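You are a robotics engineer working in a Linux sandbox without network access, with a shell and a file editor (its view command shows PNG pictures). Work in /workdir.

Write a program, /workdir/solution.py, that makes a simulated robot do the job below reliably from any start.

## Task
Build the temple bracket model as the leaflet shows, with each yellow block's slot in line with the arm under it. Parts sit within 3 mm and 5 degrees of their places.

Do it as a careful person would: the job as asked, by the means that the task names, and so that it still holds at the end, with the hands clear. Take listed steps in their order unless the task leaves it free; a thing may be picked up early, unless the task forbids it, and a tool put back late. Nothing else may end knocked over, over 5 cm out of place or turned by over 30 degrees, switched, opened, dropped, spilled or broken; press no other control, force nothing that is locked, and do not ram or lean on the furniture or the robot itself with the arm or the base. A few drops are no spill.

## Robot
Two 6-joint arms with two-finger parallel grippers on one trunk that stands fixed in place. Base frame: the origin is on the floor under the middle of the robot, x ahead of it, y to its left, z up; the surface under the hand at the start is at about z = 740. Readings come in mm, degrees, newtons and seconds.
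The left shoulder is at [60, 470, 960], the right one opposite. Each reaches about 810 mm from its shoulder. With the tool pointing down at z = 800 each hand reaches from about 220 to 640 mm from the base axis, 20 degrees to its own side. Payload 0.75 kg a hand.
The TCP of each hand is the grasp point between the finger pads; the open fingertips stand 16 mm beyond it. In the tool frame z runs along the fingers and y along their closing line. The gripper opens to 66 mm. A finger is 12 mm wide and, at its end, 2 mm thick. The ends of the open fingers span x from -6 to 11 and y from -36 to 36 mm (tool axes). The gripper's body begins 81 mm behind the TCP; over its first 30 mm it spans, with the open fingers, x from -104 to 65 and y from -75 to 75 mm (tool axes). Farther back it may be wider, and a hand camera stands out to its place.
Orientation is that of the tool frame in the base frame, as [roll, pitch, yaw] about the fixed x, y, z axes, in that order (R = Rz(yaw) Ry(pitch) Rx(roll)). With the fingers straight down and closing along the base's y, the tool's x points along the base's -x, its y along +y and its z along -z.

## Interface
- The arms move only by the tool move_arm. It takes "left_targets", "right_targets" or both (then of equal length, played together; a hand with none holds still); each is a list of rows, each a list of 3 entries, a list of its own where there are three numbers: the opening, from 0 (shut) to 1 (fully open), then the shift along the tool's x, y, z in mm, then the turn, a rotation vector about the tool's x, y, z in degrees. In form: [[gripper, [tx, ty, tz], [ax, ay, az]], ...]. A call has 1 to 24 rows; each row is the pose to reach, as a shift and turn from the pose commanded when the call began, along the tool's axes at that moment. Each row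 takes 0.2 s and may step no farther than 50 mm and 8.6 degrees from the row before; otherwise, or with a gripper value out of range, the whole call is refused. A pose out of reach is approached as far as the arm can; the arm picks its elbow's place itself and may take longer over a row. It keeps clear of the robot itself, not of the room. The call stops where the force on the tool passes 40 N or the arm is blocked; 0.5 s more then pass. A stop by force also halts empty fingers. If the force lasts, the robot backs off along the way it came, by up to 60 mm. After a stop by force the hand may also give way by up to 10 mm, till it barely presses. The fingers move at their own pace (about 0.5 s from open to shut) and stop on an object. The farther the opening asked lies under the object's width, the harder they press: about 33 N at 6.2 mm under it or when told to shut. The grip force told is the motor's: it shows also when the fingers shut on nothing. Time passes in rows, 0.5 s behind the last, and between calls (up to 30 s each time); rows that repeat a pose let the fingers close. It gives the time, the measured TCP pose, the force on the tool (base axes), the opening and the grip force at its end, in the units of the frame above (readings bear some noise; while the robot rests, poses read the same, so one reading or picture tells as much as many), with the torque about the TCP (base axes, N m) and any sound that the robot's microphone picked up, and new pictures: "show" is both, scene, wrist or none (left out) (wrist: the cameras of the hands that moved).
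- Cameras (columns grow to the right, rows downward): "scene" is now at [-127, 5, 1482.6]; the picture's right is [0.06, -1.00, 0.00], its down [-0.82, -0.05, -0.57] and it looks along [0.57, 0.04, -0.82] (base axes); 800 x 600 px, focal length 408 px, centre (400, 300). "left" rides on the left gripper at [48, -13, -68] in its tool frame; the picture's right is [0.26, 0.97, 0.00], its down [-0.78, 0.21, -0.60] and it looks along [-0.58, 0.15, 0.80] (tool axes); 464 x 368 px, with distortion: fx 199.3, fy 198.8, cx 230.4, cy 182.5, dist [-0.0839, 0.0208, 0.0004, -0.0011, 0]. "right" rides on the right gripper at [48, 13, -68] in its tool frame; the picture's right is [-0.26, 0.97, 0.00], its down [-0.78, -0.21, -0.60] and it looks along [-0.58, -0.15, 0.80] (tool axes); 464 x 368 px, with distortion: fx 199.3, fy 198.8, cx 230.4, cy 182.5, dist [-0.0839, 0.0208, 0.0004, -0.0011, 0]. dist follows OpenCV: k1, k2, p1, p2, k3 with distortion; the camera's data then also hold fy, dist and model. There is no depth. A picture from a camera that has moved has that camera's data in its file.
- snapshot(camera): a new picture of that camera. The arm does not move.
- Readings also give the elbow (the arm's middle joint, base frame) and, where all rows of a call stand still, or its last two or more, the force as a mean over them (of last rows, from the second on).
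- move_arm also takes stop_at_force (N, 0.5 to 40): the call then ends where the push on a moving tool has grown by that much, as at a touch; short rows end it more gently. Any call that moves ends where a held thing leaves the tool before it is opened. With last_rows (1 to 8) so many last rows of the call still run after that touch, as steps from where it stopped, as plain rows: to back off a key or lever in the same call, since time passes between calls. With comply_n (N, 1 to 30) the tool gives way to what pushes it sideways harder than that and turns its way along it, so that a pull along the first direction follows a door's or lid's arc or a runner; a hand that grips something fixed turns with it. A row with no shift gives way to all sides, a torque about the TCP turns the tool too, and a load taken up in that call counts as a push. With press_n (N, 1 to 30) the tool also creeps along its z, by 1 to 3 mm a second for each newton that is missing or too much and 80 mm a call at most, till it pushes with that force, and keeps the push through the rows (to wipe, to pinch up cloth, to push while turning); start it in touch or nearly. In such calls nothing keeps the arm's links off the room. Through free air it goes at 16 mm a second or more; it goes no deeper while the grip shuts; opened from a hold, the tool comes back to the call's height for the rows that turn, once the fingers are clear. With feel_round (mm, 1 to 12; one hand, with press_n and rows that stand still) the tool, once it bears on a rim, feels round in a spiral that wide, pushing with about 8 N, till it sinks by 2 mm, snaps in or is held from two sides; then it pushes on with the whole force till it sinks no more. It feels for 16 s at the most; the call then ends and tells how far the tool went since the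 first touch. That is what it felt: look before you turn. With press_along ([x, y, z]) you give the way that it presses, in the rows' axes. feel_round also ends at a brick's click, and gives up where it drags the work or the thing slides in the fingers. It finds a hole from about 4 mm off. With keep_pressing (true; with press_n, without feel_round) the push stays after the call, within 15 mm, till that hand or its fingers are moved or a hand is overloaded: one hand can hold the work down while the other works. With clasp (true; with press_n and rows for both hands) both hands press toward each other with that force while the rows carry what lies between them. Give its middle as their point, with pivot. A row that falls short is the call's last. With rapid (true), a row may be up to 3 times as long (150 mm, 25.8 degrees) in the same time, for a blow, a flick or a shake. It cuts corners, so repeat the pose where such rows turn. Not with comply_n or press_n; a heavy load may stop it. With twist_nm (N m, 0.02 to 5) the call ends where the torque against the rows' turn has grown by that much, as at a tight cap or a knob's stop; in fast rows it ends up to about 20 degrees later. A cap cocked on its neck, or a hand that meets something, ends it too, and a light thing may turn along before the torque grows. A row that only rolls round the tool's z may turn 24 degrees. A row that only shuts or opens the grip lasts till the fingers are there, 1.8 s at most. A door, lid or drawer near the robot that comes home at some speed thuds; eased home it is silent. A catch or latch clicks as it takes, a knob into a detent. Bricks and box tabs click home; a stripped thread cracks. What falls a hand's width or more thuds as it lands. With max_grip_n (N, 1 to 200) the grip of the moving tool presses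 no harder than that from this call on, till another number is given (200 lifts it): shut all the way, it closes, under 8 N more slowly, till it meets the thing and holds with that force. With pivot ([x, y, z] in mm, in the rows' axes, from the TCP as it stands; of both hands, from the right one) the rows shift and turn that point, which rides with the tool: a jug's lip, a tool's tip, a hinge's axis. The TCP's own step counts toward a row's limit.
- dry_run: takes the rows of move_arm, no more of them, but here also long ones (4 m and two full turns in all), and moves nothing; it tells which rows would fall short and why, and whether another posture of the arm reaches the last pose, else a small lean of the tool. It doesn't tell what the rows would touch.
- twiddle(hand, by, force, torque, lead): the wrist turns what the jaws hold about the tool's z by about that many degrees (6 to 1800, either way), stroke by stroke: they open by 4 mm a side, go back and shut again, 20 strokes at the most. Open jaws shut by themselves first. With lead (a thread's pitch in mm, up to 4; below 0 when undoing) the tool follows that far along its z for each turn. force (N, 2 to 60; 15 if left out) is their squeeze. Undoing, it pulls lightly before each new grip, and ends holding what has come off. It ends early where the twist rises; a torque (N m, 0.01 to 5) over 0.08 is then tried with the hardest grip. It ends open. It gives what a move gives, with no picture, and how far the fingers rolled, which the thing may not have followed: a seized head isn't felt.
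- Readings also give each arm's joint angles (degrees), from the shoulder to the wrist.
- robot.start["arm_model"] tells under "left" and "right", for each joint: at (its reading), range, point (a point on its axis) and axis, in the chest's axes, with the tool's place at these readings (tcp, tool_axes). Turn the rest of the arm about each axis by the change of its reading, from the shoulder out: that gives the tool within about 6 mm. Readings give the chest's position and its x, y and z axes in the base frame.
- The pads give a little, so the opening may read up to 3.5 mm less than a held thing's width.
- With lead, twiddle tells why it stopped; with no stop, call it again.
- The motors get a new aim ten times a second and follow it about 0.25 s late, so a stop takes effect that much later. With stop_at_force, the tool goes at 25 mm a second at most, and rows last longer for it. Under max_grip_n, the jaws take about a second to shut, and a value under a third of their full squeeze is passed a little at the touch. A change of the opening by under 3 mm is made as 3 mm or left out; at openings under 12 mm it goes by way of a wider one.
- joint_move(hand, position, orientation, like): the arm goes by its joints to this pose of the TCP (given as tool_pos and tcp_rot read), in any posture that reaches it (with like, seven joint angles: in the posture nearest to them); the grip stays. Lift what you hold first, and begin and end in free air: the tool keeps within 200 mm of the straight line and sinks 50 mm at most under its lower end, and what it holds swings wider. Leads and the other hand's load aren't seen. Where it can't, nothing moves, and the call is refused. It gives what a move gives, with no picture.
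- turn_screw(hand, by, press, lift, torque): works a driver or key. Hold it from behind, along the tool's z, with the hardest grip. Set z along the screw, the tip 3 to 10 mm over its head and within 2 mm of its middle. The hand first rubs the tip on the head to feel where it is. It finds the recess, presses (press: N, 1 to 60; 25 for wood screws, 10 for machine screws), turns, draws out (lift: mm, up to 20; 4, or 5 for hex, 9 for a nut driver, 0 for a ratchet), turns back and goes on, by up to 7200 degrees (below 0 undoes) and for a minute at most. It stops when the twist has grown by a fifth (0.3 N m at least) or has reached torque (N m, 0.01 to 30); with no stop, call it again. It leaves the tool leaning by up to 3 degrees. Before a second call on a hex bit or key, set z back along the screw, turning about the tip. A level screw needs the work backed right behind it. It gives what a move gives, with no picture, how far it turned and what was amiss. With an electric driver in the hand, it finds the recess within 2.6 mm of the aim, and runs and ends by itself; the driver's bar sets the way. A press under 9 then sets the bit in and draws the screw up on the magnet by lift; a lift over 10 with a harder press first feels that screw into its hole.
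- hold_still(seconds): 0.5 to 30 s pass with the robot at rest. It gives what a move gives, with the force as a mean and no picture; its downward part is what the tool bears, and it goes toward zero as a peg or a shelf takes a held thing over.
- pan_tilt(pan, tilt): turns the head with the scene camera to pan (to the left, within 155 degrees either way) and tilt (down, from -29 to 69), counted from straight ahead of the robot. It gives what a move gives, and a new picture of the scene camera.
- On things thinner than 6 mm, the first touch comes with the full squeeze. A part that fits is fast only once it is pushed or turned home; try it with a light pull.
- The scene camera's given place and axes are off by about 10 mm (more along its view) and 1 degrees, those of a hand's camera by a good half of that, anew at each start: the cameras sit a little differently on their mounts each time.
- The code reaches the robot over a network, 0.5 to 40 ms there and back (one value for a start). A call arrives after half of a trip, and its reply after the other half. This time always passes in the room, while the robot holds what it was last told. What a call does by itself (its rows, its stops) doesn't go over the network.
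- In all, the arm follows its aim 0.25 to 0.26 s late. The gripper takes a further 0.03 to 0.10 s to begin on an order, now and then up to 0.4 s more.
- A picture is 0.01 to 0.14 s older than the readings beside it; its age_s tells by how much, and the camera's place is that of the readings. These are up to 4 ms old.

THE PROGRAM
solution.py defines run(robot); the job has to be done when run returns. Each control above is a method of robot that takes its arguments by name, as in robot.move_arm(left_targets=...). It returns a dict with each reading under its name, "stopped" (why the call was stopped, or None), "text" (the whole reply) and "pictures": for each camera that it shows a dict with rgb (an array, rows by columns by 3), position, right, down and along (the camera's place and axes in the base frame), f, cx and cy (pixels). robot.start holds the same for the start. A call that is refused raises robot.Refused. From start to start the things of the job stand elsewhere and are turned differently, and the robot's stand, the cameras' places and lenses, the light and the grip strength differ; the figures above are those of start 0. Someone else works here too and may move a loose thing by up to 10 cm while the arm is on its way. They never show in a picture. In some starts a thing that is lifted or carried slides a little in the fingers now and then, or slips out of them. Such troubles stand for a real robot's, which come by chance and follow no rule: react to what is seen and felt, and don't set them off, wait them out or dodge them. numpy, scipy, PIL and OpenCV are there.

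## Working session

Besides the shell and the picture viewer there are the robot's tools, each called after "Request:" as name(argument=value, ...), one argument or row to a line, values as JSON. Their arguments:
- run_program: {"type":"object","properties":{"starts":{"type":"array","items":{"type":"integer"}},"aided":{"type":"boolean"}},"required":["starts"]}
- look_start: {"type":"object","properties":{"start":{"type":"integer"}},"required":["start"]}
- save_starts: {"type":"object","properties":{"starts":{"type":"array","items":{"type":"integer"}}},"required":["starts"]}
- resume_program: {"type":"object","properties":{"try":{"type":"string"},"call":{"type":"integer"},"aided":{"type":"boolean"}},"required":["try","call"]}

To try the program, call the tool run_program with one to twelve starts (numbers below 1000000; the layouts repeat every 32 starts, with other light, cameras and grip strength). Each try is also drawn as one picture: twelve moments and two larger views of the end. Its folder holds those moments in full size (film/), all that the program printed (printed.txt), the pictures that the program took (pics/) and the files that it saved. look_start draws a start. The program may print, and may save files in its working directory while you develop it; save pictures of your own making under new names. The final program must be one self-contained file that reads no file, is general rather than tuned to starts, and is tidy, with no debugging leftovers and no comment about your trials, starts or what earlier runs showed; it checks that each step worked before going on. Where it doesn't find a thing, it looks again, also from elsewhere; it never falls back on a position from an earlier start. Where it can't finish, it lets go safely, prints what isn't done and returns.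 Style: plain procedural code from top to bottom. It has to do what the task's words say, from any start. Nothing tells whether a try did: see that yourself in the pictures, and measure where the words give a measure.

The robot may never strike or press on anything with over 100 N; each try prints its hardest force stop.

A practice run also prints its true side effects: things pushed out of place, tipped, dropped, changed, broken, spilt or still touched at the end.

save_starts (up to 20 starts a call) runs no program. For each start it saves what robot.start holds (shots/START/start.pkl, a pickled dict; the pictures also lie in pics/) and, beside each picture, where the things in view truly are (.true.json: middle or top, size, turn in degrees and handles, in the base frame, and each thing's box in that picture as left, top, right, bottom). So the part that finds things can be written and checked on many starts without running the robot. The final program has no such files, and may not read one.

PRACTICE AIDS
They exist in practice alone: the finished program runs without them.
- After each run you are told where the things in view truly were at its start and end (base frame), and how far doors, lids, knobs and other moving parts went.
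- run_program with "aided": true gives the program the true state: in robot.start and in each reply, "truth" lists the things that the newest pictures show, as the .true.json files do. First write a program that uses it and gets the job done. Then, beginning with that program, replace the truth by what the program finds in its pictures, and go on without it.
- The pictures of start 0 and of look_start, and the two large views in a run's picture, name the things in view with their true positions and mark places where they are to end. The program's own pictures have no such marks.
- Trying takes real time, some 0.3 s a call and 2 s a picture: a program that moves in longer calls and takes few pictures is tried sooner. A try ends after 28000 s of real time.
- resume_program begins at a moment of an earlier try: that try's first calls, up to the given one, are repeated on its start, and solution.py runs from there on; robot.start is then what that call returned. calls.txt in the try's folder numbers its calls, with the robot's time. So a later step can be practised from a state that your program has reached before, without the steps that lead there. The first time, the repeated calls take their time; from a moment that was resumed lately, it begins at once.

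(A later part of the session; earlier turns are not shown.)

```bash
cd /workdir && sed -n '/=====/,$p' runs/015_start1/trace.txt | cut -c1-200 | sed -n '61,125p' | grep -v nudge; python3 dev/rv.py 015 83 85 87 87n
```

```text
[90 116]   look ('r', '[-0.2 -0.3  0.1  0.  -0.1  0. ]') 0.1s column1:146/0.78
[90 116]    misfit [-0.1 -0.2 20.7 -0.5  0.4 -0. ] side 0.2
[92 116]   look ('r', '[ 0.1  0.2 -0.1 -0.1  0.   0. ]') 0.1s lG1:12/0.56 column1:131/0.76
[92 116]    misfit [ 0.2 -0.5 14.4 -0.8  0.5 -0. ] side 0.5
[94 117]   look ('r', '[ 0.  -0.3 -0.1  0.1  0.  -0. ]') 0.2s lG1:13/0.00 column1:141/0.70
[94 117]    misfit [-0.   1.5  5.5 -0.6  0.5 -0. ] side 1.5
[96 118]   look ('r', '[ 0.1  0.3  0.2 -0.   0.  -0. ]') 0.1s lG1:15/0.00 column1:143/0.75
[96 118]    misfit [ 0.   1.9  2.  -0.4  0.5 -0.1] side 1.9
[97 119]     glide [-0.6 -2.3 19. ] err [ 0.2  1.7  4.1  0.4 -0.3 -0. ]
[102 122]   look ('r', '[-0.2  0.1 -0.3 -0.  -0.  -0. ]') 0.1s column1:147/0.81
[102 122]    misfit [-0.4 -0.3 19.2 -0.4  0.  -0.1] side 0.4
[104 123]   look ('r', '[ 0.2 -0.1  0.1  0.   0.   0. ]') 0.1s lG1:12/0.48 column1:129/0.76
[104 123]    misfit [-0.3  0.3 12.4 -0.6  0.3 -0.3] side 0.3
[106 124]   look ('r', '[ 0.1  0.  -0.1  0.  -0.1  0. ]') 0.1s lG1:14/0.01 column1:144/0.77
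[106 124]    misfit [-0.1  0.8  2.  -1.7  0.3 -0.1] side 0.8
[109 126] release 
[111 129]     glide [ 0.  0. 38.] err [-0.  -0.1 -0.6 -0.   0.   0.2]
[111 129] seated 
[112 129]   look ('r', '[-0.1  0.  -0.1  0.  -0.1 -0.1]') 0.1s column:94/0.99
[112 129]    misfit [ 0.1 -0.3 -2.3 -2.4  0.7  0.2] side 0.3
[112 129]  plan the column [450.6  31.7   0.2] cost 0.0 left tcp [-0.9  0.  72.5] z [ 0.3  0.  -0.9] relay None 0.1s
[112 129] pick 
[112 129] travel ('right', '[ 230. -470. 1010.]', '[ -1.8 -19.8 117.2   3.1  83.8   0.6]')
[114 136] travel ('left', '[450.6  34.7 884.2]', '[-50.8  56.7  43.8  12.8  65.7 -56.8]')
[117 141]   look ('l', '[ 0.6 -3.1 -0.3 -0.2 -0.1  0.1]') 0.1s lB1:93/0.47 column:54/0.98
[118 142]     glide [  4.8   2.  -26.5] err [-2.1 -1.9 -1.  -0.1  0.2 -0. ]
[120 143]   look ('l', '[ 0.2 -0.3 -0.2 -0.1 -0.2 -0. ]') 0.1s lB1:88/0.53 column:96/0.99
[121 145]     glide [  0.    0.1 -35.9] err [-0.3 -0.8 -0.7 -0.   0.5 -0.1]
[122 145]   look ('l', '[ 0.1  0.   0.3 -0.1 -0.1 -0.1]') 0.1s lB1:55/0.56
[124 148]     glide [ 0.  0. 35.] err [-0.4  1.1 -2.   0.3  0.2 -0.2]
[125 148]   look ('l', '[-0.  -0.2  0.4 -0.   0.  -0. ]') 0.2s lB1:92/0.50 column1:150/0.68
[125 148] insert 
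[125 148] travel ('left', '[449.4  31.6 860. ]', '[-51.2  59.7  42.5  14.   66.2 -56.7]')
[127 149]   look ('l', '[-0.1  0.1 -0.   0.  -0.1 -0. ]') 0.2s lB1:89/0.50 column1:153/0.62
[127 149]    misfit [ 1.4  2.  36.6  0.   0.1  0.3] side 2.0
[128 150]     glide [ -1.6  -1.9 -15.6] err [ 0.3  1.8 -1.2 -0.2  0.2  0.1]
[130 150]   look ('l', '[ 0.4 -0.2  0.1 -0.1 -0.1  0. ]') 0.2s lB1:64/0.59 column1:153/0.69
[130 150]    misfit [ 0.  -0.3 19.  -0.4  0.1  0.1] side 0.3
[132 152]   look ('l', '[ 0.1  0.1 -0.2 -0.  -0.  -0. ]') 0.2s lB1:62/0.55 column1:144/0.73
[132 152]    misfit [ 0.5  0.4 14.1 -0.3  0.1 -0. ] side 0.5
[134 153]   look ('l', '[ 0.   0.2 -0.1 -0.   0.  -0. ]') 0.2s lB1:62/0.57 column1:148/0.72
[134 153]    misfit [-0.4 -0.3 13.  -0.1  0.1 -0. ] side 0.4
[136 154]   look ('l', '[-0.3 -0.2 -0.2  0.   0.   0.1]') 0.1s lB1:57/0.56 column1:153/0.77
[136 154]    misfit [-0.5  0.   4.8  0.1  0.4  0.1] side 0.5
[138 154]   look ('l', '[ 0.1  0.1 -0.  -0.   0.1 -0. ]') 0.1s lB1:54/0.57 column1:152/0.78
[138 154]    misfit [-0.5 -0.1  2.6  0.2  0.5  0.3] side 0.5
[138 154] release 
```

View /workdir/pics/a.png

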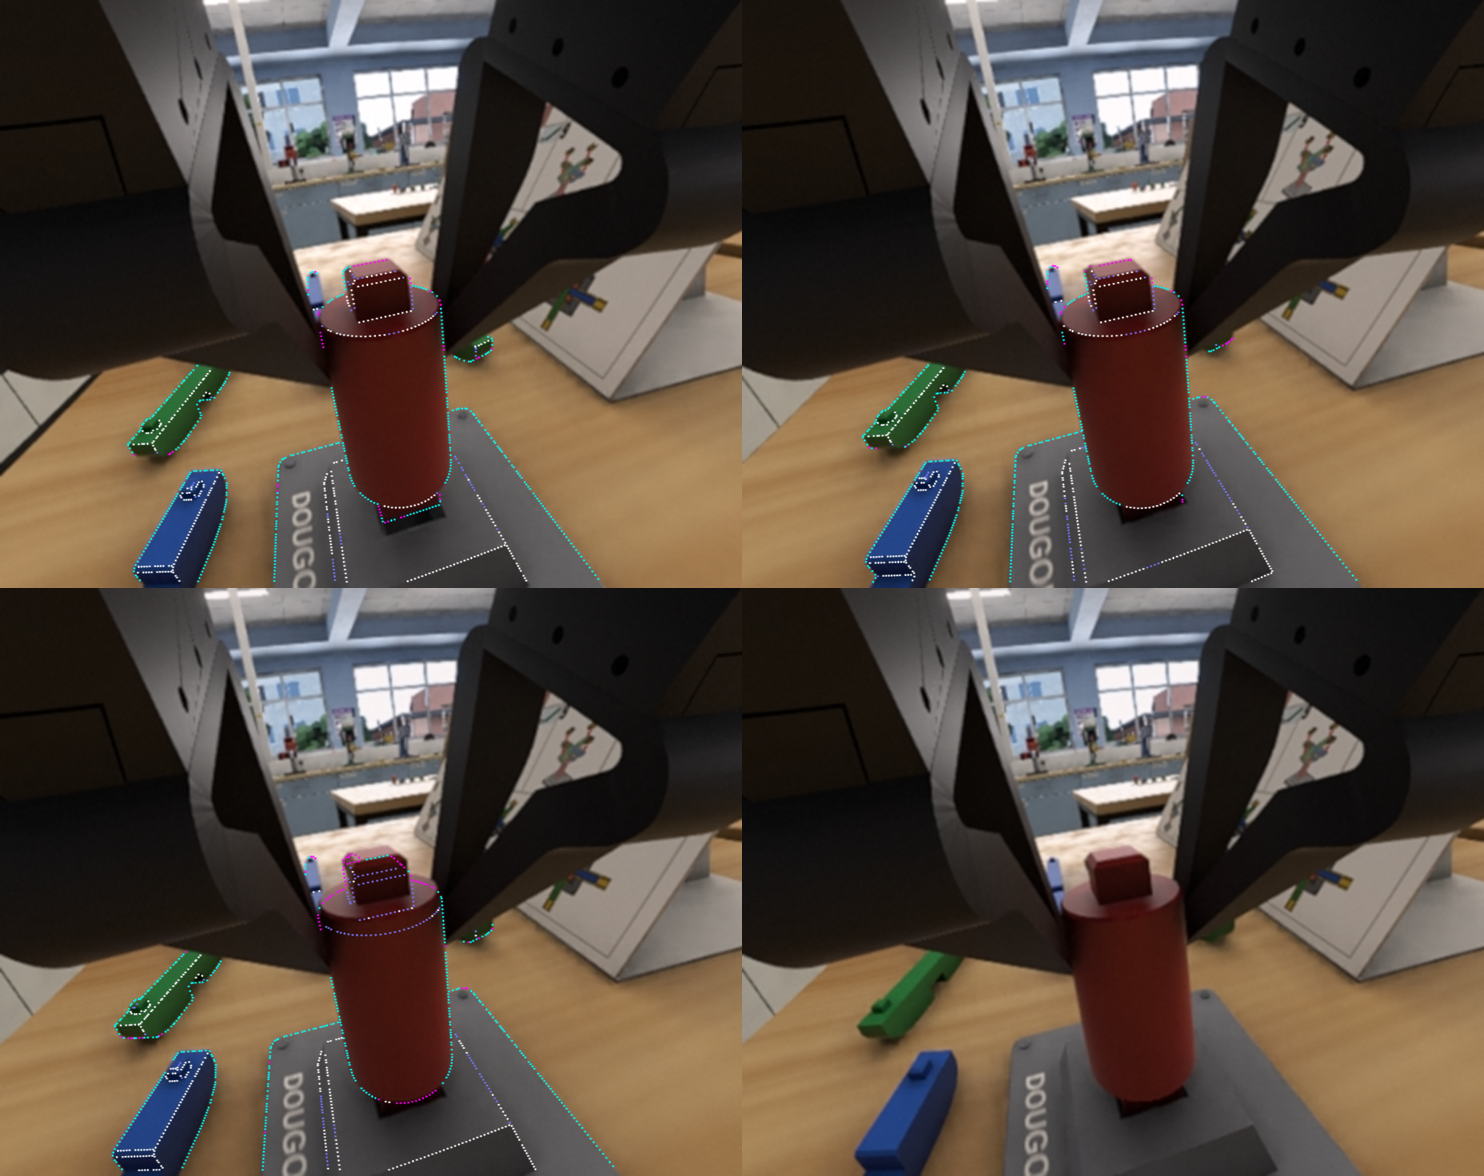

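```bash
cd /workdir && ls -la . src dev runs | head -100 && wc -l src/*.py && cat src/p0.py
```

```text
.:
total 100
drwxr-xr-x  8 agent agent  4096 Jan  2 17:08 .
drwxr-xr-x 22 root  root   4096 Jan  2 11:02 ..
drwxr-xr-x  2 agent agent  4096 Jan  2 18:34 dev
drwxr-xr-x  2 agent agent  4096 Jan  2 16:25 pics
drwxr-xr-x 28 agent agent  4096 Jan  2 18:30 runs
drwxr-xr-x 22 agent agent  4096 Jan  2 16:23 shots
-rw-r--r--  1 agent agent 67102 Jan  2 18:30 solution.py
drwxr-xr-x  2 agent agent  4096 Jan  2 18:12 src
drwxr-xr-x  3 agent agent  4096 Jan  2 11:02 start0

dev:
total 478292
drwxr-xr-x 2 agent agent      4096 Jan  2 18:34 .
drwxr-xr-x 8 agent agent      4096 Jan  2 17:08 ..
-rw-r--r-- 1 agent agent      1892 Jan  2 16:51 cad.py
-rw-r--r-- 1 agent agent      2685 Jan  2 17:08 e1.py
-rw-r--r-- 1 agent agent      3242 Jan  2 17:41 e2.py
-rw-r--r-- 1 agent agent      3226 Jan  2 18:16 e3.py
-rw-r--r-- 1 agent agent      2772 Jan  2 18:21 e4.py
-rw-r--r-- 1 agent agent      1176 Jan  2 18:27 e5.py
-rw-r--r-- 1 agent agent      3407 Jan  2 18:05 fitpar.py
-rw-r--r-- 1 agent agent      1379 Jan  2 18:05 h.py
-rw-r--r-- 1 agent agent      2725 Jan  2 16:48 head0.py
-rw-r--r-- 1 agent agent       996 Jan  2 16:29 kin.py
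-rw-r--r-- 1 agent agent       561 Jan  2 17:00 m2.py
-rwxr-xr-x 1 agent agent       212 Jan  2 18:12 mk.sh
-rw-r--r-- 1 agent agent       801 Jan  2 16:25 mont.py
-rw-r--r-- 1 agent agent       564 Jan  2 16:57 par.json
-rw-r--r-- 1 agent agent      1625 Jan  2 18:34 rv.py
-rw-r--r-- 1 agent agent      1348 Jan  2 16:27 t1.py
-rw-r--r-- 1 agent agent       992 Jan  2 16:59 t10.py
-rw-r--r-- 1 agent agent       565 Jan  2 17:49 t11.py
-rw-r--r-- 1 agent agent       319 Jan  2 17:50 t12.py
-rw-r--r-- 1 agent agent       934 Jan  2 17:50 t13.py
-rw-r--r-- 1 agent agent       999 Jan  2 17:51 t14.py
-rw-r--r-- 1 agent agent       717 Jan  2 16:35 t2.py
-rw-r--r-- 1 agent agent      1248 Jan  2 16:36 t3.py
-rw-r--r-- 1 agent agent      1785 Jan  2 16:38 t4.py
-rw-r--r-- 1 agent agent      1648 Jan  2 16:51 t5.py
-rw-r--r-- 1 agent agent       483 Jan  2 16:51 t6.py
-rw-r--r-- 1 agent agent      2362 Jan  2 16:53 t7.py
-rw-r--r-- 1 agent agent      1079 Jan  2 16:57 t8.py
-rw-r--r-- 1 agent agent      2750 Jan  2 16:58 t9.py
-rw-r--r-- 1 agent agent      1599 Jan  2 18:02 u1.py
-rw-r--r-- 1 agent agent       994 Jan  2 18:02 u2.py
-rw-r--r-- 1 agent agent      1284 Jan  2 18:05 u3.py
-rw-r--r-- 1 agent agent       901 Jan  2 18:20 u4.py
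-rw-r--r-- 1 agent agent       590 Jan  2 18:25 u5.py
-rw-r--r-- 1 agent agent       787 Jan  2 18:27 u6.py
-rw-r--r-- 1 agent agent      9686 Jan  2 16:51 v0.py
-rw-r--r-- 1 agent agent 489594303 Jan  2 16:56 views.pkl
-rw-r--r-- 1 agent agent      4564 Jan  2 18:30 wrap.py

runs:
total 112
drwxr-xr-x 28 agent agent 4096 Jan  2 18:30 .
drwxr-xr-x  8 agent agent 4096 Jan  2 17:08 ..
drwxr-xr-x  3 agent agent 4096 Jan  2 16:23 002_start1
drwxr-xr-x  4 agent agent 4096 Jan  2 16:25 003_start0
drwxr-xr-x  4 agent agent 4096 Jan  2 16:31 004_start0
drwxr-xr-x  4 agent agent 4096 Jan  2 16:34 005_start0
drwxr-xr-x  4 agent agent 4096 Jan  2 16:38 006_start0
drwxr-xr-x  4 agent agent 4096 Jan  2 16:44 007_start0
drwxr-xr-x  4 agent agent 4096 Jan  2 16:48 008_start0
drwxr-xr-x  4 agent agent 4096 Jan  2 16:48 008_start1
drwxr-xr-x  4 agent agent 4096 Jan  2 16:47 008_start12
drwxr-xr-x  4 agent agent 4096 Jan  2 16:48 008_start13
drwxr-xr-x  4 agent agent 4096 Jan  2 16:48 008_start16
drwxr-xr-x  4 agent agent 4096 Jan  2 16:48 008_start18
drwxr-xr-x  4 agent agent 4096 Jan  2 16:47 008_start19
drwxr-xr-x  4 agent agent 4096 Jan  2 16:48 008_start2
drwxr-xr-x  4 agent agent 4096 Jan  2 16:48 008_start4
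drwxr-xr-x  4 agent agent 4096 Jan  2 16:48 008_start7
drwxr-xr-x  4 agent agent 4096 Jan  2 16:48 008_start8
drwxr-xr-x  4 agent agent 4096 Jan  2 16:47 008_start9
drwxr-xr-x  4 agent agent 4096 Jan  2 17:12 009_start0
drwxr-xr-x  4 agent agent 4096 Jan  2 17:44 010_start1
drwxr-xr-x  4 agent agent 4096 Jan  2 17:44 010_start2
drwxr-xr-x  4 agent agent 4096 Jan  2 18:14 011_start1
drwxr-xr-x  4 agent agent 4096 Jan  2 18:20 012_start1
drwxr-xr-x  4 agent agent 4096 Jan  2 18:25 013_start1
drwxr-xr-x  4 agent agent 4096 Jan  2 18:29 014_start1
drwxr-xr-x  4 agent agent 4096 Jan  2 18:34 015_start1

src:
total 84
drwxr-xr-x 2 agent agent  4096 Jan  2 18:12 .
drwxr-xr-x 8 agent agent  4096 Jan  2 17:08 ..
-rw-r--r-- 1 agent agent 11734 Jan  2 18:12 p0.py
-rw-r--r-- 1 agent agent 17793 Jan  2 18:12 p1.py
-rw-r--r-- 1 agent agent  8745 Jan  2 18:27 p2.py
-rw-r--r-- 1 agent agent 10825 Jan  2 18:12 p3.py
-rw-r--r-- 1 agent agent  5207 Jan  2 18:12 p4.py
-rw-r--r-- 1 agent agent  8234 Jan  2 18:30 p5.py
  276 src/p0.py
  339 src/p1.py
  190 src/p2.py
  227 src/p3.py
  105 src/p4.py
  187 src/p5.py
 1324 total
"""Builds the temple bracket model with two arms.

The program keeps a map of solids (WORLD): the parts, the base, the leaflet and the two hands. Every picture
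of a hand camera is explained by fitting the edges of these solids, which also tells where the hands truly
are. Lengths are in mm, angles in degrees, and a pose is a 4 x 4 matrix.
"""
import itertools

import cv2
import numpy as np
from scipy.linalg import block_diag
from scipy.spatial import ConvexHull
from scipy.spatial.transform import Rotation

TABLE = 740.0
HANDS = ('left', 'right')
WORLD = {}


# ---------------------------------------------------------------- poses

def pose(shift=(0, 0, 0), turn=(0, 0, 0)):
    """A pose from a shift and a rotation vector or matrix."""
    T = np.eye(4)
    T[:3, 3] = shift
    T[:3, :3] = cv2.Rodrigues(np.radians(np.array(turn, float)))[0] if np.ndim(turn) == 1 else turn
    return T


def yawed(angle):
    return pose(turn=(0, 0, angle))


def pitched(angle):
    return pose(turn=(0, angle, 0))


def raised(T, height):
    return pose((0, 0, height)) @ T


def inverse(T):
    return pose(-T[:3, :3].T @ T[:3, 3], T[:3, :3].T)


def apply(T, points):
    return np.asarray(points, float) @ T[:3, :3].T + T[:3, 3]


def as_vector(T):
    return np.r_[T[:3, 3], Rotation.from_matrix(T[:3, :3]).as_rotvec(degrees=True)]


def as_pose(vector):
    return pose(vector[:3], vector[3:])


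def length(vector):
    return np.linalg.norm(vector, axis=-1)


# ---------------------------------------------------------------- shapes, each a union of convex pieces

def loft(*levels):
    """Corners of rectangles, each given as (z, half width) or as (z, x from, x to, y from, y to)."""
    corners = []
    for z, *sides in levels:
        x0, x1, y0, y1 = sides if len(sides) == 4 else (-sides[0], sides[0]) * 2
        corners += [(x0, y0, z), (x1, y0, z), (x1, y1, z), (x0, y1, z)]
    return np.array(corners, float)


def box(x0, x1, y0, y1, z0, z1):
    return loft((z0, x0, x1, y0, y1), (z1, x0, x1, y0, y1))


def around(piece, count):
    return [apply(yawed(360 / count * k), piece) for k in range(count)]


def plate(half, radius, height):
    corner = [(half - radius * (1 - np.cos(a)), half - radius * (1 - np.sin(a)), z)
              for a in (0, np.pi / 4, np.pi / 2) for z in (0, height)]
    return np.vstack(around(corner, 4))


def arm_pieces(half, notch_on_top):
    notch = [(9.65, 20), (8.35, 18.7), (8.35, 0)] if notch_on_top else [(8.35, 20), (8.35, 1.3), (9.65, 0)]
    side = [(half - 23.3, 0), (half - 13.7, 1.3), (half - 5.7, 4.4), (half, 11), (half, 20)] + notch
    wing = np.array([(x, y, z) for y in (-8, 8) for x, z in side])
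    peg = loft((20, 3.5), (24.7, 3.5), (26, 2.2)) + (half - 12, 0, 0)
    return around(wing, 2) + around(peg, 2) + [box(-8.35, 8.35, -8, 8, *((0, 10) if notch_on_top else (10, 20)))]


def solid(pieces, colour=None, pitch=1.2):
    """Face planes and sample points along the edges of a shape."""
    planes, points, along, normals = [], [], [], []
    for corners in pieces:
        faces = ConvexHull(corners).equations
        faces = faces[np.unique(faces.round(4) + 0.0, axis=0, return_index=True)[1]]
        planes.append(faces)
        touches = abs(corners @ faces[:, :3].T + faces[:, 3]) < 1e-3
        for i, j in itertools.combinations(range(len(corners)), 2):
            shared = faces[touches[i] & touches[j], :3]
            if len(shared) >= 2:
                edge = corners[j] - corners[i]
                count = int(np.ceil(length(edge) / pitch))
                points += [corners[i] + edge * (k + 0.5) / count for k in range(count)]
                along += [edge / length(edge)] * count
                normals += [shared[:2]] * count
    corners = np.vstack(pieces)
    low, high = corners.min(0), corners.max(0)
    return dict(pieces=pieces, colour=colour, planes=planes, points=np.array(points), along=np.array(along),
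                normals=np.array(normals), rank=np.arange(len(points)) * 0.618 % 1, low=low, high=high,
                skin=np.vstack([corners, points[::4]]), middle=(low + high) / 2, radius=length(high - low) / 2)


BASE_TOP, HOLDER_TOP, COLUMN_FOOT, COLUMN_TOP = 27.0, 22.0, 17.0, 77.0
ARM_HALVES = {'short': 52, 'middle': 84, 'long': 116}
PARTS = {'column': 1, 'capital': 1, 'block': 12,
         **{f'{size} {colour}': 1 for size in ARM_HALVES for colour in ('blue', 'green')}}
FINGERTIP = np.array([(-2.6, 0, 16), (7.3, 0, 16), (-2.6, 1.8, 16), (7.3, 1.8, 16),
                      (-19.2, 4.6, -30), (14.0, 4.6, -30), (-19.2, 22.2, -30), (16.4, 22.2, -30)])
FINGER_ROOT = loft((-30, -19.2, 17, 4.6, 23), (-40, -23, 19.5, 5.5, 28), (-81, -34, 19.5, 9, 30))
SHAPES = {
    'base': solid([plate(55, 5, 8.6), loft((8.6, 32.3), (BASE_TOP, 26.3))], 'grey'),
    'holder': solid([plate(28, 5.5, 3), box(-16.2, 16.2, -16.2, 16.2, 3, HOLDER_TOP)], 'grey'),
    'column': solid([loft((0, 9), (1.5, 10.5), (COLUMN_FOOT, 10.5)),
                     np.vstack(around([(18, 0, COLUMN_FOOT), (17, 0, COLUMN_TOP)], 32)),
                     loft((COLUMN_TOP, 7.5), (86.5, 7.5), (88, 6))], 'red'),
    'capital': solid([loft((0, 17), (12, 24), (17, 24))] + around(
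        loft((17, 8.35, 24, 8.35, 24), (27.5, 8.35, 24, 8.35, 24), (29, 9.85, 24, 9.85, 24)), 4), 'orange'),
    'block': solid([loft((0, 10.5), (6.5, 14), (10, 14))] + around(
        loft((10, -14, 14, 8.35, 14), (16.5, -14, 14, 8.35, 14), (18, -14, 14, 9.85, 14)), 2), 'yellow'),
    **{f'{size} {colour}': solid(arm_pieces(half, colour == 'blue'), colour)
       for size, half in ARM_HALVES.items() for colour in ('blue', 'green')},
    'leaflet': solid([loft((0, -8, 190, -220, 220), (6, -8, 190, -220, 220), (265, 143, 160, -220, 220))], pitch=3),
    'table': solid([box(100, 1100, -800, 800, -30, 0)], pitch=100),
    'finger +': solid([FINGERTIP, FINGER_ROOT], pitch=0.8),
    'finger -': solid([FINGERTIP * (1, -1, 1), FINGER_ROOT * (1, -1, 1)], pitch=0.8),
    'fingertips': solid([(FINGERTIP + (0, 33, 0)) * (1, side, 1) for side in (1, -1)], 'dark', 0.8),
    'palm': solid([box(-42, 36, -80, 80, -135, -77), box(-113, -42, -28, 28, -155, -77),
                   box(-35, 35, -42, 42, -230, -135)], pitch=2.5),
    'camera': solid([box(-16, 16, -16, 16, -30, 3)], pitch=1.5),
    'forearm': solid([box(-32, 32, -32, 32, -300, 0)], pitch=3),
}
SHAPES['fingertips']['rank'][SHAPES['fingertips']['points'][:, 2] < -24] = np.inf


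def gap(movers, obstacles, enough):
    """The least distance between two lists of (shape, pose), or `enough` where it is larger."""
    middles = np.array([apply(T, shape['middle']) for shape, T in obstacles])
    radii = np.array([shape['radius'] for shape, _ in obstacles])
    least = enough
    for mover, where in movers:
        apart = length(middles - apply(where, mover['middle'])) - radii - mover['radius']
        for obstacle, T in itertools.compress(obstacles, apart < least):
            between = inverse(T) @ where
            for one, other, M in ((mover, obstacle, between), (obstacle, mover, inverse(between))):
                points = apply(M, one['skin'])
                points = points[((points > other['low'] - least) & (points < other['high'] + least)).all(1)]
                if len(points):
                    least = min(least, *((points @ f[:, :3].T + f[:, 3]).max(1).min() for f in other['planes']))
                if least < 0:
                    return least
    return least


# ---------------------------------------------------------------- the arms' geometry

UPPER_ARM, FOREARM, WRIST = 305.9, 300.0, 199.8
JOINT_LOW = np.array([-170, -85, 15, -165, 10, -168])
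JOINT_HIGH = np.array([170, 79.5, 155, 165, 121, 168])
DOWN = pitched(180)


def forearm_pose(hand, joints):
    return (pose(WORLD[hand]['shoulder'], (0, 0, joints[0])) @ pitched(joints[1])
            @ pose((0, 0, UPPER_ARM), (0, joints[2], 0)) @ pose((0, 0, FOREARM), (0, 0, joints[3])))


def forward(hand, joints):
    """The tool's pose at these joint angles, as the robot reads it."""
    return forearm_pose(hand, joints) @ pitched(joints[4]) @ pose((0, 0, WRIST), (0, 0, joints[5]))


def backward(hand, T):
    """The joint angles for a read pose; out of reach, the elbow comes out straight."""
    wrist = apply(T, (0, 0, -WRIST)) - WORLD[hand]['shoulder']
    bend = np.arccos(np.clip((wrist @ wrist - UPPER_ARM ** 2 - FOREARM ** 2) / (2 * UPPER_ARM * FOREARM), -1, 1))
    lean = (np.arctan2(length(wrist[:2]), wrist[2])
            - np.arctan2(FOREARM * np.sin(bend), UPPER_ARM + FOREARM * np.cos(bend)))
    waist, lean, bend = np.degrees([np.arctan2(wrist[1], wrist[0]), lean, bend])
    M = (yawed(waist) @ pitched(lean + bend))[:3, :3].T @ T[:3, :3]
    last = np.arctan2(M[1, 2], M[0, 2]), np.arccos(np.clip(M[2, 2], -1, 1)), np.arctan2(M[2, 1], -M[2, 0])
    return np.r_[waist, lean, bend, np.degrees(last)]


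def true_tool(hand, joints, offset=0):
    """Where the tool truly is. An arm's 15 errors: six at its joints, three at its shoulder, six at its tool."""
    error = WORLD[hand]['error'] + offset
    return pose(error[6:9]) @ forward(hand, joints + error[:6]) @ as_pose(error[9:])


def joints_for(hand, T):
    """The joint readings at which the tool is truly at T."""
    error = WORLD[hand]['error']
    return backward(hand, pose(-error[6:9]) @ T @ inverse(as_pose(error[9:]))) - error[:6]


def strain(hand, T):
    """How awkward a tool pose is for an arm; infinite where it can't be reached."""
    joints = joints_for(hand, T)
    room = np.minimum(joints - JOINT_LOW, JOINT_HIGH - joints)
    if room.min() < 0:
        return np.inf
    return (np.maximum(0, 1 - room / (20, 8, 25, 120, 25, 40)) ** 2).sum()


# ---------------------------------------------------------------- the map

def add_thing(kind, on, home, play, name=None):
    """Enters a thing that rests at pose `home` on another one (None: the table), give or take `play`."""
    name = name or next(n for n in (f'{kind} {k}' for k in itertools.count(1)) if n not in WORLD)
    WORLD[name] = dict(kind=kind, shape=SHAPES[kind], on=on, home=home, offset=np.zeros(6),
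                       doubt=np.diag(np.square(play) + 1e-6))
    return name


def table_play(T, shift, turn):
    upright = abs(T[2, :3]).round()
    return np.r_[shift * (1 - upright) + 0.15, turn * upright + 0.15]


def pose_of(name, extra=0):
    if name is None:
        return np.eye(4)
    thing = WORLD[name]
    if name in HANDS:
        return true_tool(name, thing['joints'], thing['offset'] + extra)
    return pose_of(thing['on']) @ thing['home'] @ as_pose(thing['offset'] + extra)


def lineage(name):
    """A thing and all that carries it."""
    return [] if name is None else [name] + lineage(WORLD[name]['on'])


def things():
    return [name for name in WORLD if name not in HANDS]


def held_by(hand):
    return [name for name in things() if WORLD[name]['on'] == hand]


def loose_parts():
    return [name for name in things() if WORLD[name]['on'] is None and WORLD[name]['kind'] in PARTS]


def bodies_of(names):
    return [(WORLD[name]['shape'], pose_of(name)) for name in names]


def hand_bodies(hand, T=None, width=None):
    """Fingers, palm, forearm and camera with the tool at T (left out: as they are now)."""
    T = pose_of(hand) if T is None else T
    width = WORLD[hand]['width'] if width is None else width
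    joints = joints_for(hand, T)
    forearm = T @ inverse(forward(hand, joints)) @ forearm_pose(hand, joints)
    return [(SHAPES['finger +'], T @ pose((0, width / 2, 0))), (SHAPES['finger -'], T @ pose((0, -width / 2, 0))),
            (SHAPES['palm'], T), (SHAPES['forearm'], forearm), (SHAPES['camera'], T @ WORLD[hand]['mount'])]


def other_hand(hand):
    return HANDS[1 - HANDS.index(hand)]
```

```bash
cd /workdir && cat src/p1.py
```

```text
# ---------------------------------------------------------------- pictures

COLOURS = ['yellow', 'orange', 'red', 'green', 'blue', 'grey', 'dark', None]


def given_camera(picture):
    axes = Rotation.from_matrix(np.c_[picture['right'], picture['down'], picture['along']]).as_matrix()
    return pose(picture['position'], axes)


def camera_of(picture):
    hand = picture['camera']
    return pose_of(hand) @ WORLD[hand]['mount'] if hand in HANDS else given_camera(picture)


def project(picture, points):
    """Pixels of points given in the camera's frame."""
    x, y = (points[..., k] / np.maximum(points[..., 2], 1) for k in (0, 1))
    k1, k2, p1, p2 = picture['dist'][:4]
    r = np.minimum(x * x + y * y, 3)
    scale = 1 + k1 * r + k2 * r * r
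    return np.stack([(x * scale + 2 * p1 * x * y + p2 * (r + 2 * x * x)) * picture['f'] + picture['cx'],
                     (y * scale + 2 * p2 * x * y + p1 * (r + 2 * y * y)) * picture['fy'] + picture['cy']], -1)


def rays(picture, pixels):
    matrix = np.array([[picture['f'], 0, picture['cx']], [0, picture['fy'], picture['cy']], [0, 0, 1]], float)
    flat = cv2.undistortPoints(np.array(pixels, float).reshape(-1, 1, 2), matrix, np.array(picture['dist']))[:, 0]
    return np.c_[flat, np.ones(len(flat))]


def on_level(picture, pixel, z):
    """The point at height z that a pixel shows."""
    camera = camera_of(picture)
    ray = camera[:3, :3] @ rays(picture, [pixel])[0]
    return camera[:3, 3] + ray * (z - camera[2, 3]) / min(ray[2], -1e-3)


def sample(image, pixels):
    return cv2.remap(image, pixels[..., 0].astype('f4'), pixels[..., 1].astype('f4'), cv2.INTER_LINEAR,
                     borderMode=cv2.BORDER_REPLICATE)


def prepared(picture, camera):
    """Adds to a picture how well each pixel matches each of the COLOURS, from 0 to 1."""
    def above(value, limit, width=0.08):
        return np.clip((value - limit) / width + 0.5, 0, 1)

    image = picture['rgb'].astype('f4')
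    r, g, b = cv2.split(cv2.GaussianBlur(image, (0, 0), 0.7))
    bright = np.maximum(np.maximum(r, g), b) + 10
    red, warm = (r - g) / bright, (g - b) / bright
    matches = [above(warm, 0.40) * above(red, -0.05) * above(-red, -0.36),
               above(red, 0.32) * above(warm, 0.12) * above(-warm, -0.46),
               above(red, 0.30) * above(-warm, -0.15),
               above(-red, 0.09) * above(warm, 0.02),
               above(-warm, 0.13),
               above(-red - warm, -0.24) * above(red, -0.12) * above(warm, -0.13),
               above(-bright / np.median(bright[:130]), -0.62, 0.15),
               np.zeros_like(bright)]
    return {'fy': picture['f'], 'dist': np.zeros(5), **picture, 'camera': camera, 'image': image,
            'matches': np.array(matches, 'f4')}


def snapshot(robot, camera):
    return prepared(robot.snapshot(camera=camera)['pictures'][camera], camera)


def seen_bodies(picture, first=()):
    """All bodies in the camera's frame, those of the named things first."""
    names = list(first) + [name for name in things() if name not in first]
    bodies = bodies_of(names)
    for hand in HANDS:
        if hand != picture['camera']:
            bodies += hand_bodies(hand)
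        elif 'fingertips' not in names:
            bodies += hand_bodies(hand)[:2]
    to_camera = inverse(camera_of(picture))
    return [(shape, to_camera @ T) for shape, T in bodies]


def cast(bodies, directions):
    """Depth, body number and face normal of what each ray meets first."""
    depth, who = np.full(len(directions), 1e4), np.full(len(directions), -1)
    normal = np.zeros((len(directions), 3))
    unit = directions / length(directions)[:, None]
    for number, (shape, T) in enumerate(bodies):
        middle = apply(T, shape['middle'])
        beside = middle @ middle - shape['radius'] ** 2
        near = np.nonzero(unit @ middle > np.sqrt(beside))[0] if beside > 0 else np.arange(len(unit))
        origin, local = inverse(T)[:3, 3], T[:3, :3].T @ directions[near].T + 1e-9
        low, high = (shape['low'] - origin)[:, None] / local, (shape['high'] - origin)[:, None] / local
        inside = np.minimum(low, high).max(0) < np.maximum(low, high).min(0)
        near, local = near[inside], local[:, inside]
        for faces in shape['planes'] if len(near) else ():
            rate = faces[:, :3] @ local
            meets = -(faces[:, :3] @ origin + faces[:, 3])[:, None] / rate
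            entries = np.where(rate < 0, meets, -1e9)
            entry = entries.max(0)
            hit = (entry < np.where(rate > 0, meets, 1e9).min(0)) & (entry > 1) & (entry < depth[near])
            depth[near[hit]], who[near[hit]] = entry[hit], number
            normal[near[hit]] = faces[entries[:, hit].argmax(0), :3] @ T[:3, :3].T
    return depth, who, normal


def silhouette(picture, shape, T):
    """A mask of the shape at pose T in the camera's frame."""
    mask = np.zeros(picture['image'].shape[:2], 'u1')
    for piece in shape['pieces']:
        outline = cv2.convexHull(project(picture, apply(T, piece)).clip(-4000, 4000).astype('f4'))
        cv2.fillConvexPoly(mask, (outline * 16).astype('i4'), 1, shift=4)
    return mask


def visible_edges(picture, bodies, count):
    """Points on the edges of the first `count` bodies that the picture should show, with the colours beside them.

    An edge that runs close to another one is trusted less.
    """
    rows, columns = picture['image'].shape[:2]
    samples = []
    for number, (shape, T) in enumerate(bodies[:count]):
        facing = (shape['normals'] * (inverse(T)[:3, 3] - shape['points'])[:, None]).sum(2) > 0
        sharp = shape['normals'].prod(1).sum(1) < 0.9
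        points, along = apply(T, shape['points']), shape['along'] @ T[:3, :3].T
        depth = np.maximum(points[:, 2:], 1)
        tangent = (along - points / depth * along[:, 2:])[:, :2]
        u, v = project(picture, points).T
        keep = (((facing[:, 0] != facing[:, 1]) | (sharp & facing[:, 0]))
                & (shape['rank'] * depth[:, 0] < 100 * length(tangent)) & (depth[:, 0] > 20)
                & (u > 3) & (u < columns - 4) & (v > 3) & (v < rows - 4))
        samples.append(np.c_[points, along, tangent, np.full(len(points), number)][keep])
    points, along, tangent, owner = np.split(np.vstack(samples), (3, 6, 8), 1)
    owner = owner[:, 0].astype(int)
    across = np.c_[-tangent[:, 1], tangent[:, 0], 0 * owner] / length(tangent)[:, None] / picture['f']
    beside = np.vstack([points / points[:, 2:] + pixels * across for pixels in (-0.03, 0.03, -2.2, 2.2)])
    depth, who, normal = (a.reshape((4, len(points)) + a.shape[1:]) for a in cast(bodies, beside))
    behind = depth[:2] - points[:, 2]
    real = ((behind.min(0) > -0.4) & ((abs(behind) < 0.6) & (who[:2] == owner)).any(0)
            & ((who[0] != who[1]) | ((normal[0] * normal[1]).sum(1) < 0.9) | (behind.max(0) > 2)))
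    colour = np.array([COLOURS.index(shape['colour']) for shape, _ in bodies] + [len(COLOURS) - 1])[who]
    outline = (colour[0] != colour[1]) & (colour[2:] == colour[:2]).all(0)
    plain = ((who[2:] == who[:2]) & (((normal[2:] * normal[:2]).sum(2) > 0.9) | (who[:2] < 0))).all(0)
    keep = real & (outline | plain)
    return points[keep], along[keep], owner[keep], colour[:2, keep], outline[keep], np.where(plain, 1, 0.2)[keep]


def find_edges(picture, pixels, across, colour, outline, reach):
    """How far across each expected edge the picture has a fitting one, and how clear that is."""
    steps = np.arange(-reach - 3, reach + 3.01, 0.5)
    line = pixels[:, None] + steps[None, :, None] * across[:, None]
    sideways = across[:, None, ::-1] * (1, -1)
    profile = sum(sample(picture['image'], line + k * sideways) for k in (-1.3, 0, 1.3)) / 3
    slope = length(profile[:, 7:-5] - profile[:, 5:-7] + profile[:, 8:-4] - profile[:, 4:-8]) / 2
    steps = steps[6:-6]
    match = np.zeros((2,) + line.shape[:2], 'f4')
    for side in (0, 1):
        for number in np.unique(colour[side]):
            match[side, colour[side] == number] = sample(picture['matches'][number], line[colour[side] == number])
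    before, after = match[:, :, 2:-10], match[:, :, 10:-2]
    unknown = (colour == len(COLOURS) - 1)[:, :, None]
    border = (np.where(unknown[0], 1, before[0] * (1 - 0.8 * after[0]))
              * np.where(unknown[1], 1, after[1] * (1 - 0.8 * before[1])))
    fitting = np.where(outline[:, None], border, before[0] * after[1])
    peak = np.pad((slope[:, 1:-1] >= slope[:, 2:]) & (slope[:, 1:-1] > slope[:, :-2]), ((0, 0), (1, 1)))
    score = peak * fitting * slope / (slope + 25) * np.exp(-0.7 * (steps / reach) ** 2)
    each, best = np.arange(len(pixels)), score.argmax(1).clip(1, len(steps) - 2)
    a, b, c = (slope[each, best + k] for k in (-1, 0, 1))
    offset = steps[best] + np.clip(0.25 * (a - c) / np.minimum(a - 2 * b + c, -1e-6), -0.3, 0.3)
    return offset, (score.max(1) > 0) * fitting[each, best] * b * b / (b * b + 14 ** 2)


def coarse_shift(picture, names, step=3):
    """By how many pixels the named things have to slide to cover their colours best."""
    rows, columns = picture['image'].shape[:2]
    grid = np.stack(np.meshgrid(np.arange(0, columns, step), np.arange(0, rows, step)), -1)
    bodies = seen_bodies(picture, names)
    directions = rays(picture, grid)
    who = cast(bodies[:len(names)], directions)[1].reshape(grid.shape[:2])
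    fingers = [body for body in bodies if body[0] is SHAPES['finger +'] or body[0] is SHAPES['finger -']]
    hidden = cast(fingers, directions)[1].reshape(grid.shape[:2]) >= 0
    margin = (36 if WORLD[picture['camera']]['known'] else 75) // step
    total = -0.1 * (who >= 0).sum() * (np.mgrid[-margin:margin + 1, -margin:margin + 1] ** 2).sum(0) / margin ** 2
    for colour in {shape['colour'] for shape, _ in bodies[:len(names)]}:
        mask = np.isin(who, [k for k in range(len(names)) if bodies[k][0]['colour'] == colour]).astype('f4')
        match = np.where(hidden, 0.4, picture['matches'][COLOURS.index(colour)][::step, ::step]).astype('f4')
        total += cv2.matchTemplate(np.pad(match, margin, constant_values=0.4),
                                   1.6 * mask - 0.6 * cv2.dilate(mask, np.ones((5, 5))), cv2.TM_CCORR)
    return step * (np.array(np.unravel_index(total.argmax(), total.shape))[::-1] - margin)


# ---------------------------------------------------------------- fitting the map to pictures

def edge_terms(picture, names, reach, slid):
    """For each named thing: how its edges' pixels follow its motion, how far they are off, and their weights."""
    points, along, owner, colour, outline, trust = visible_edges(picture, seen_bodies(picture, names), len(names))
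    if not len(points):
        return []
    pixels = project(picture, points)
    tangent = project(picture, points + 0.05 * along) - pixels
    across = tangent[:, ::-1] * (-1, 1) / length(tangent)[:, None]
    if slid:
        offset = np.isin(owner, [names.index(name) for name in slid]) * (across @ coarse_shift(picture, slid))
        weight = np.isin(owner, [names.index(name) for name in slid]) * 1.0
    else:
        offset, weight = find_edges(picture, pixels, across, colour, outline, reach)
    camera = camera_of(picture)
    rate = np.stack([((project(picture, points + 0.02 * axis) - pixels) * across).sum(1) / 0.02
                     for axis in np.eye(3)], 1) @ camera[:3, :3].T
    rate = np.c_[rate, np.radians(np.cross(apply(camera, points), rate))]
    weight = weight * (trust if reach <= 3 else outline)
    return [(name, picture['camera'], rate[mine], offset[mine], weight[mine], (outline * trust)[mine])
            for name, mine in zip(names, owner == np.arange(len(names))[:, None]) if mine.any()]


def adjust(pictures, names, reaches, slid=(), still=False):
    """Shifts the named things, what carries them and the hands till their edges lie on those in the pictures.

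    With `slid`, the first round slides those things onto their colours; with `still`, only the named things
    move. It returns for each thing how many outline points were expected, which share of them was found and
    the weight of all edges that agree, and for each hand the doubt that is left.
    """
    nodes = names if still else list(dict.fromkeys(
        n for name in [picture['camera'] for picture in pictures] + names for n in lineage(name)))
    sizes = [len(WORLD[name]['offset']) for name in nodes]
    span = {name: slice(end - size, end) for name, size, end in zip(nodes, sizes, np.cumsum(sizes))}
    motion = {name: np.zeros((6, sum(sizes))) for name in nodes + list(HANDS)}
    for name, size in zip(nodes, sizes):
        back = inverse(pose_of(name))
        own = np.array([as_vector(pose_of(name, 0.01 * unit) @ back) / 0.01 for unit in np.eye(size)]).T
        for rider in nodes:
            if name in lineage(rider):
                motion[rider][:, span[name]] = own
    prior = block_diag(*[np.linalg.inv(WORLD[name]['doubt']) for name in nodes])
    for reach in reaches:
        terms = [term for picture in pictures for term in edge_terms(picture, names, reach, slid)]
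        offsets = np.concatenate([WORLD[name]['offset'] for name in nodes])
        step = np.zeros(len(offsets))
        for narrowing in (3, 4.5, 6, 7.5):
            scale = max(0.4, reach / narrowing)
            stiffness, pull = prior.copy(), -prior @ offsets
            for name, camera, rate, offset, weight, _ in terms:
                A = motion[name] - motion[camera]
                miss = 0 if slid else offset - rate @ (A @ step)
                weighted = rate.T * (0.2 * weight / scale ** 2 / (1 + (miss / scale) ** 2) ** 1.5)
                stiffness += A.T @ (weighted @ rate) @ A
                pull += A.T @ (weighted @ offset)
            step = np.linalg.solve(stiffness, pull)
        for name in nodes:
            WORLD[name]['offset'] = WORLD[name]['offset'] + step[span[name]]
        slid = ()
    tally = {name: np.zeros(3) for name in names}
    for name, camera, rate, offset, weight, outline in terms:
        close = abs(offset - rate @ ((motion[name] - motion[camera]) @ step)) < 0.9
        tally[name] += outline.sum(), outline[close & (weight > 0.08 * outline)].sum(), weight[close].sum()
    doubt = np.linalg.inv(stiffness)
    return ({name: dict(expected=n, share=found / max(n, 1), support=total) for name, (n, found, total) in tally.items()},
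            {name: doubt[span[name], span[name]] for name in nodes if name in HANDS})


def offsets_now():
    return {name: thing['offset'].copy() for name, thing in WORLD.items()}


def restore(offsets):
    for name in offsets.keys() & WORLD.keys():
        WORLD[name]['offset'] = offsets[name].copy()


def in_view(pictures):
    """The coloured things whose middle is near enough to one of the cameras and in front of it."""
    cameras = [inverse(camera_of(picture)) for picture in pictures]
    names = []
    for name in things():
        shape = WORLD[name]['shape']
        middles = [apply(camera @ pose_of(name), shape['middle']) for camera in cameras]
        if shape['colour'] and any(length(m) < 450 and m[2] + shape['radius'] > 0.55 * length(m) for m in middles):
            names.append(name)
    return names


def agrees(report, name, share=0.6):
    return name in report and report[name]['expected'] >= 12 and report[name]['share'] >= share


def explain(pictures, suspect=None):
    """Fits all that is in view. Where things don't agree with the pictures, it searches wider."""
    names = in_view(pictures)
    if not names:
        return {}
    kept = offsets_now()
    report, doubts = adjust(pictures, names, (9, 5, 3, 2))
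    carried = [name for name in names if WORLD[name]['on'] in HANDS]
    for group in ([name for name in names if name not in carried], carried, [suspect] * (suspect in names)):
        if sum((report[name]['share'] - 0.75) * report[name]['expected'] for name in group) < 0:
            first = offsets_now()
            restore({name: kept[name] for name in group})
            second = adjust(pictures, names, (6, 12, 8, 5, 3, 2), group)
            if sum(r['support'] for r in second[0].values()) > sum(r['support'] for r in report.values()):
                report, doubts = second
            else:
                restore(first)
    if not any(agrees(report, name) for name in names if name not in carried):
        restore({name: offset for name, offset in kept.items() if name not in carried})
        doubts = {}
    for hand, doubt in doubts.items():
        state = WORLD[hand]
        state.update(error=state['error'] + state['offset'], offset=np.zeros(15),
                     doubt=doubt + np.diag(np.r_[np.zeros(9), 0.1 * TOOL_PLAY ** 2]))
    for name in names:
        thing = WORLD[name]
        if thing['kind'] in PARTS and (thing['on'] is None or thing['on'] in HANDS):
            if report[name]['share'] > 0.45:
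                thing['home'] = thing['home'] @ as_pose(thing['offset'])
            thing['offset'] = np.zeros(6)
            if thing['on'] is None:
                thing['home'] = levelled(thing['shape'], thing['home'])
    return report


def aligned(T, axis):
    """T, turned just enough for the nearest of its own axes to lie along the given axis of its frame."""
    nearest = abs(T[axis, :3]).argmax()
    cross = np.cross(T[:3, nearest] * np.sign(T[axis, nearest]), np.eye(3)[axis])
    turn = cross * np.degrees(np.arcsin(length(cross))) / max(length(cross), 1e-9)
    return pose(T[:3, 3], pose(turn=turn)[:3, :3] @ T[:3, :3])


def levelled(shape, T):
    """T with the shape lying flat on the table."""
    T = aligned(T, 2)
    return raised(T, TABLE - apply(T, shape['skin'])[:, 2].min())


def look(robot, hands, suspect=None):
    pictures = [snapshot(robot, hand) for hand in hands]
    return pictures, explain(pictures, suspect)
```

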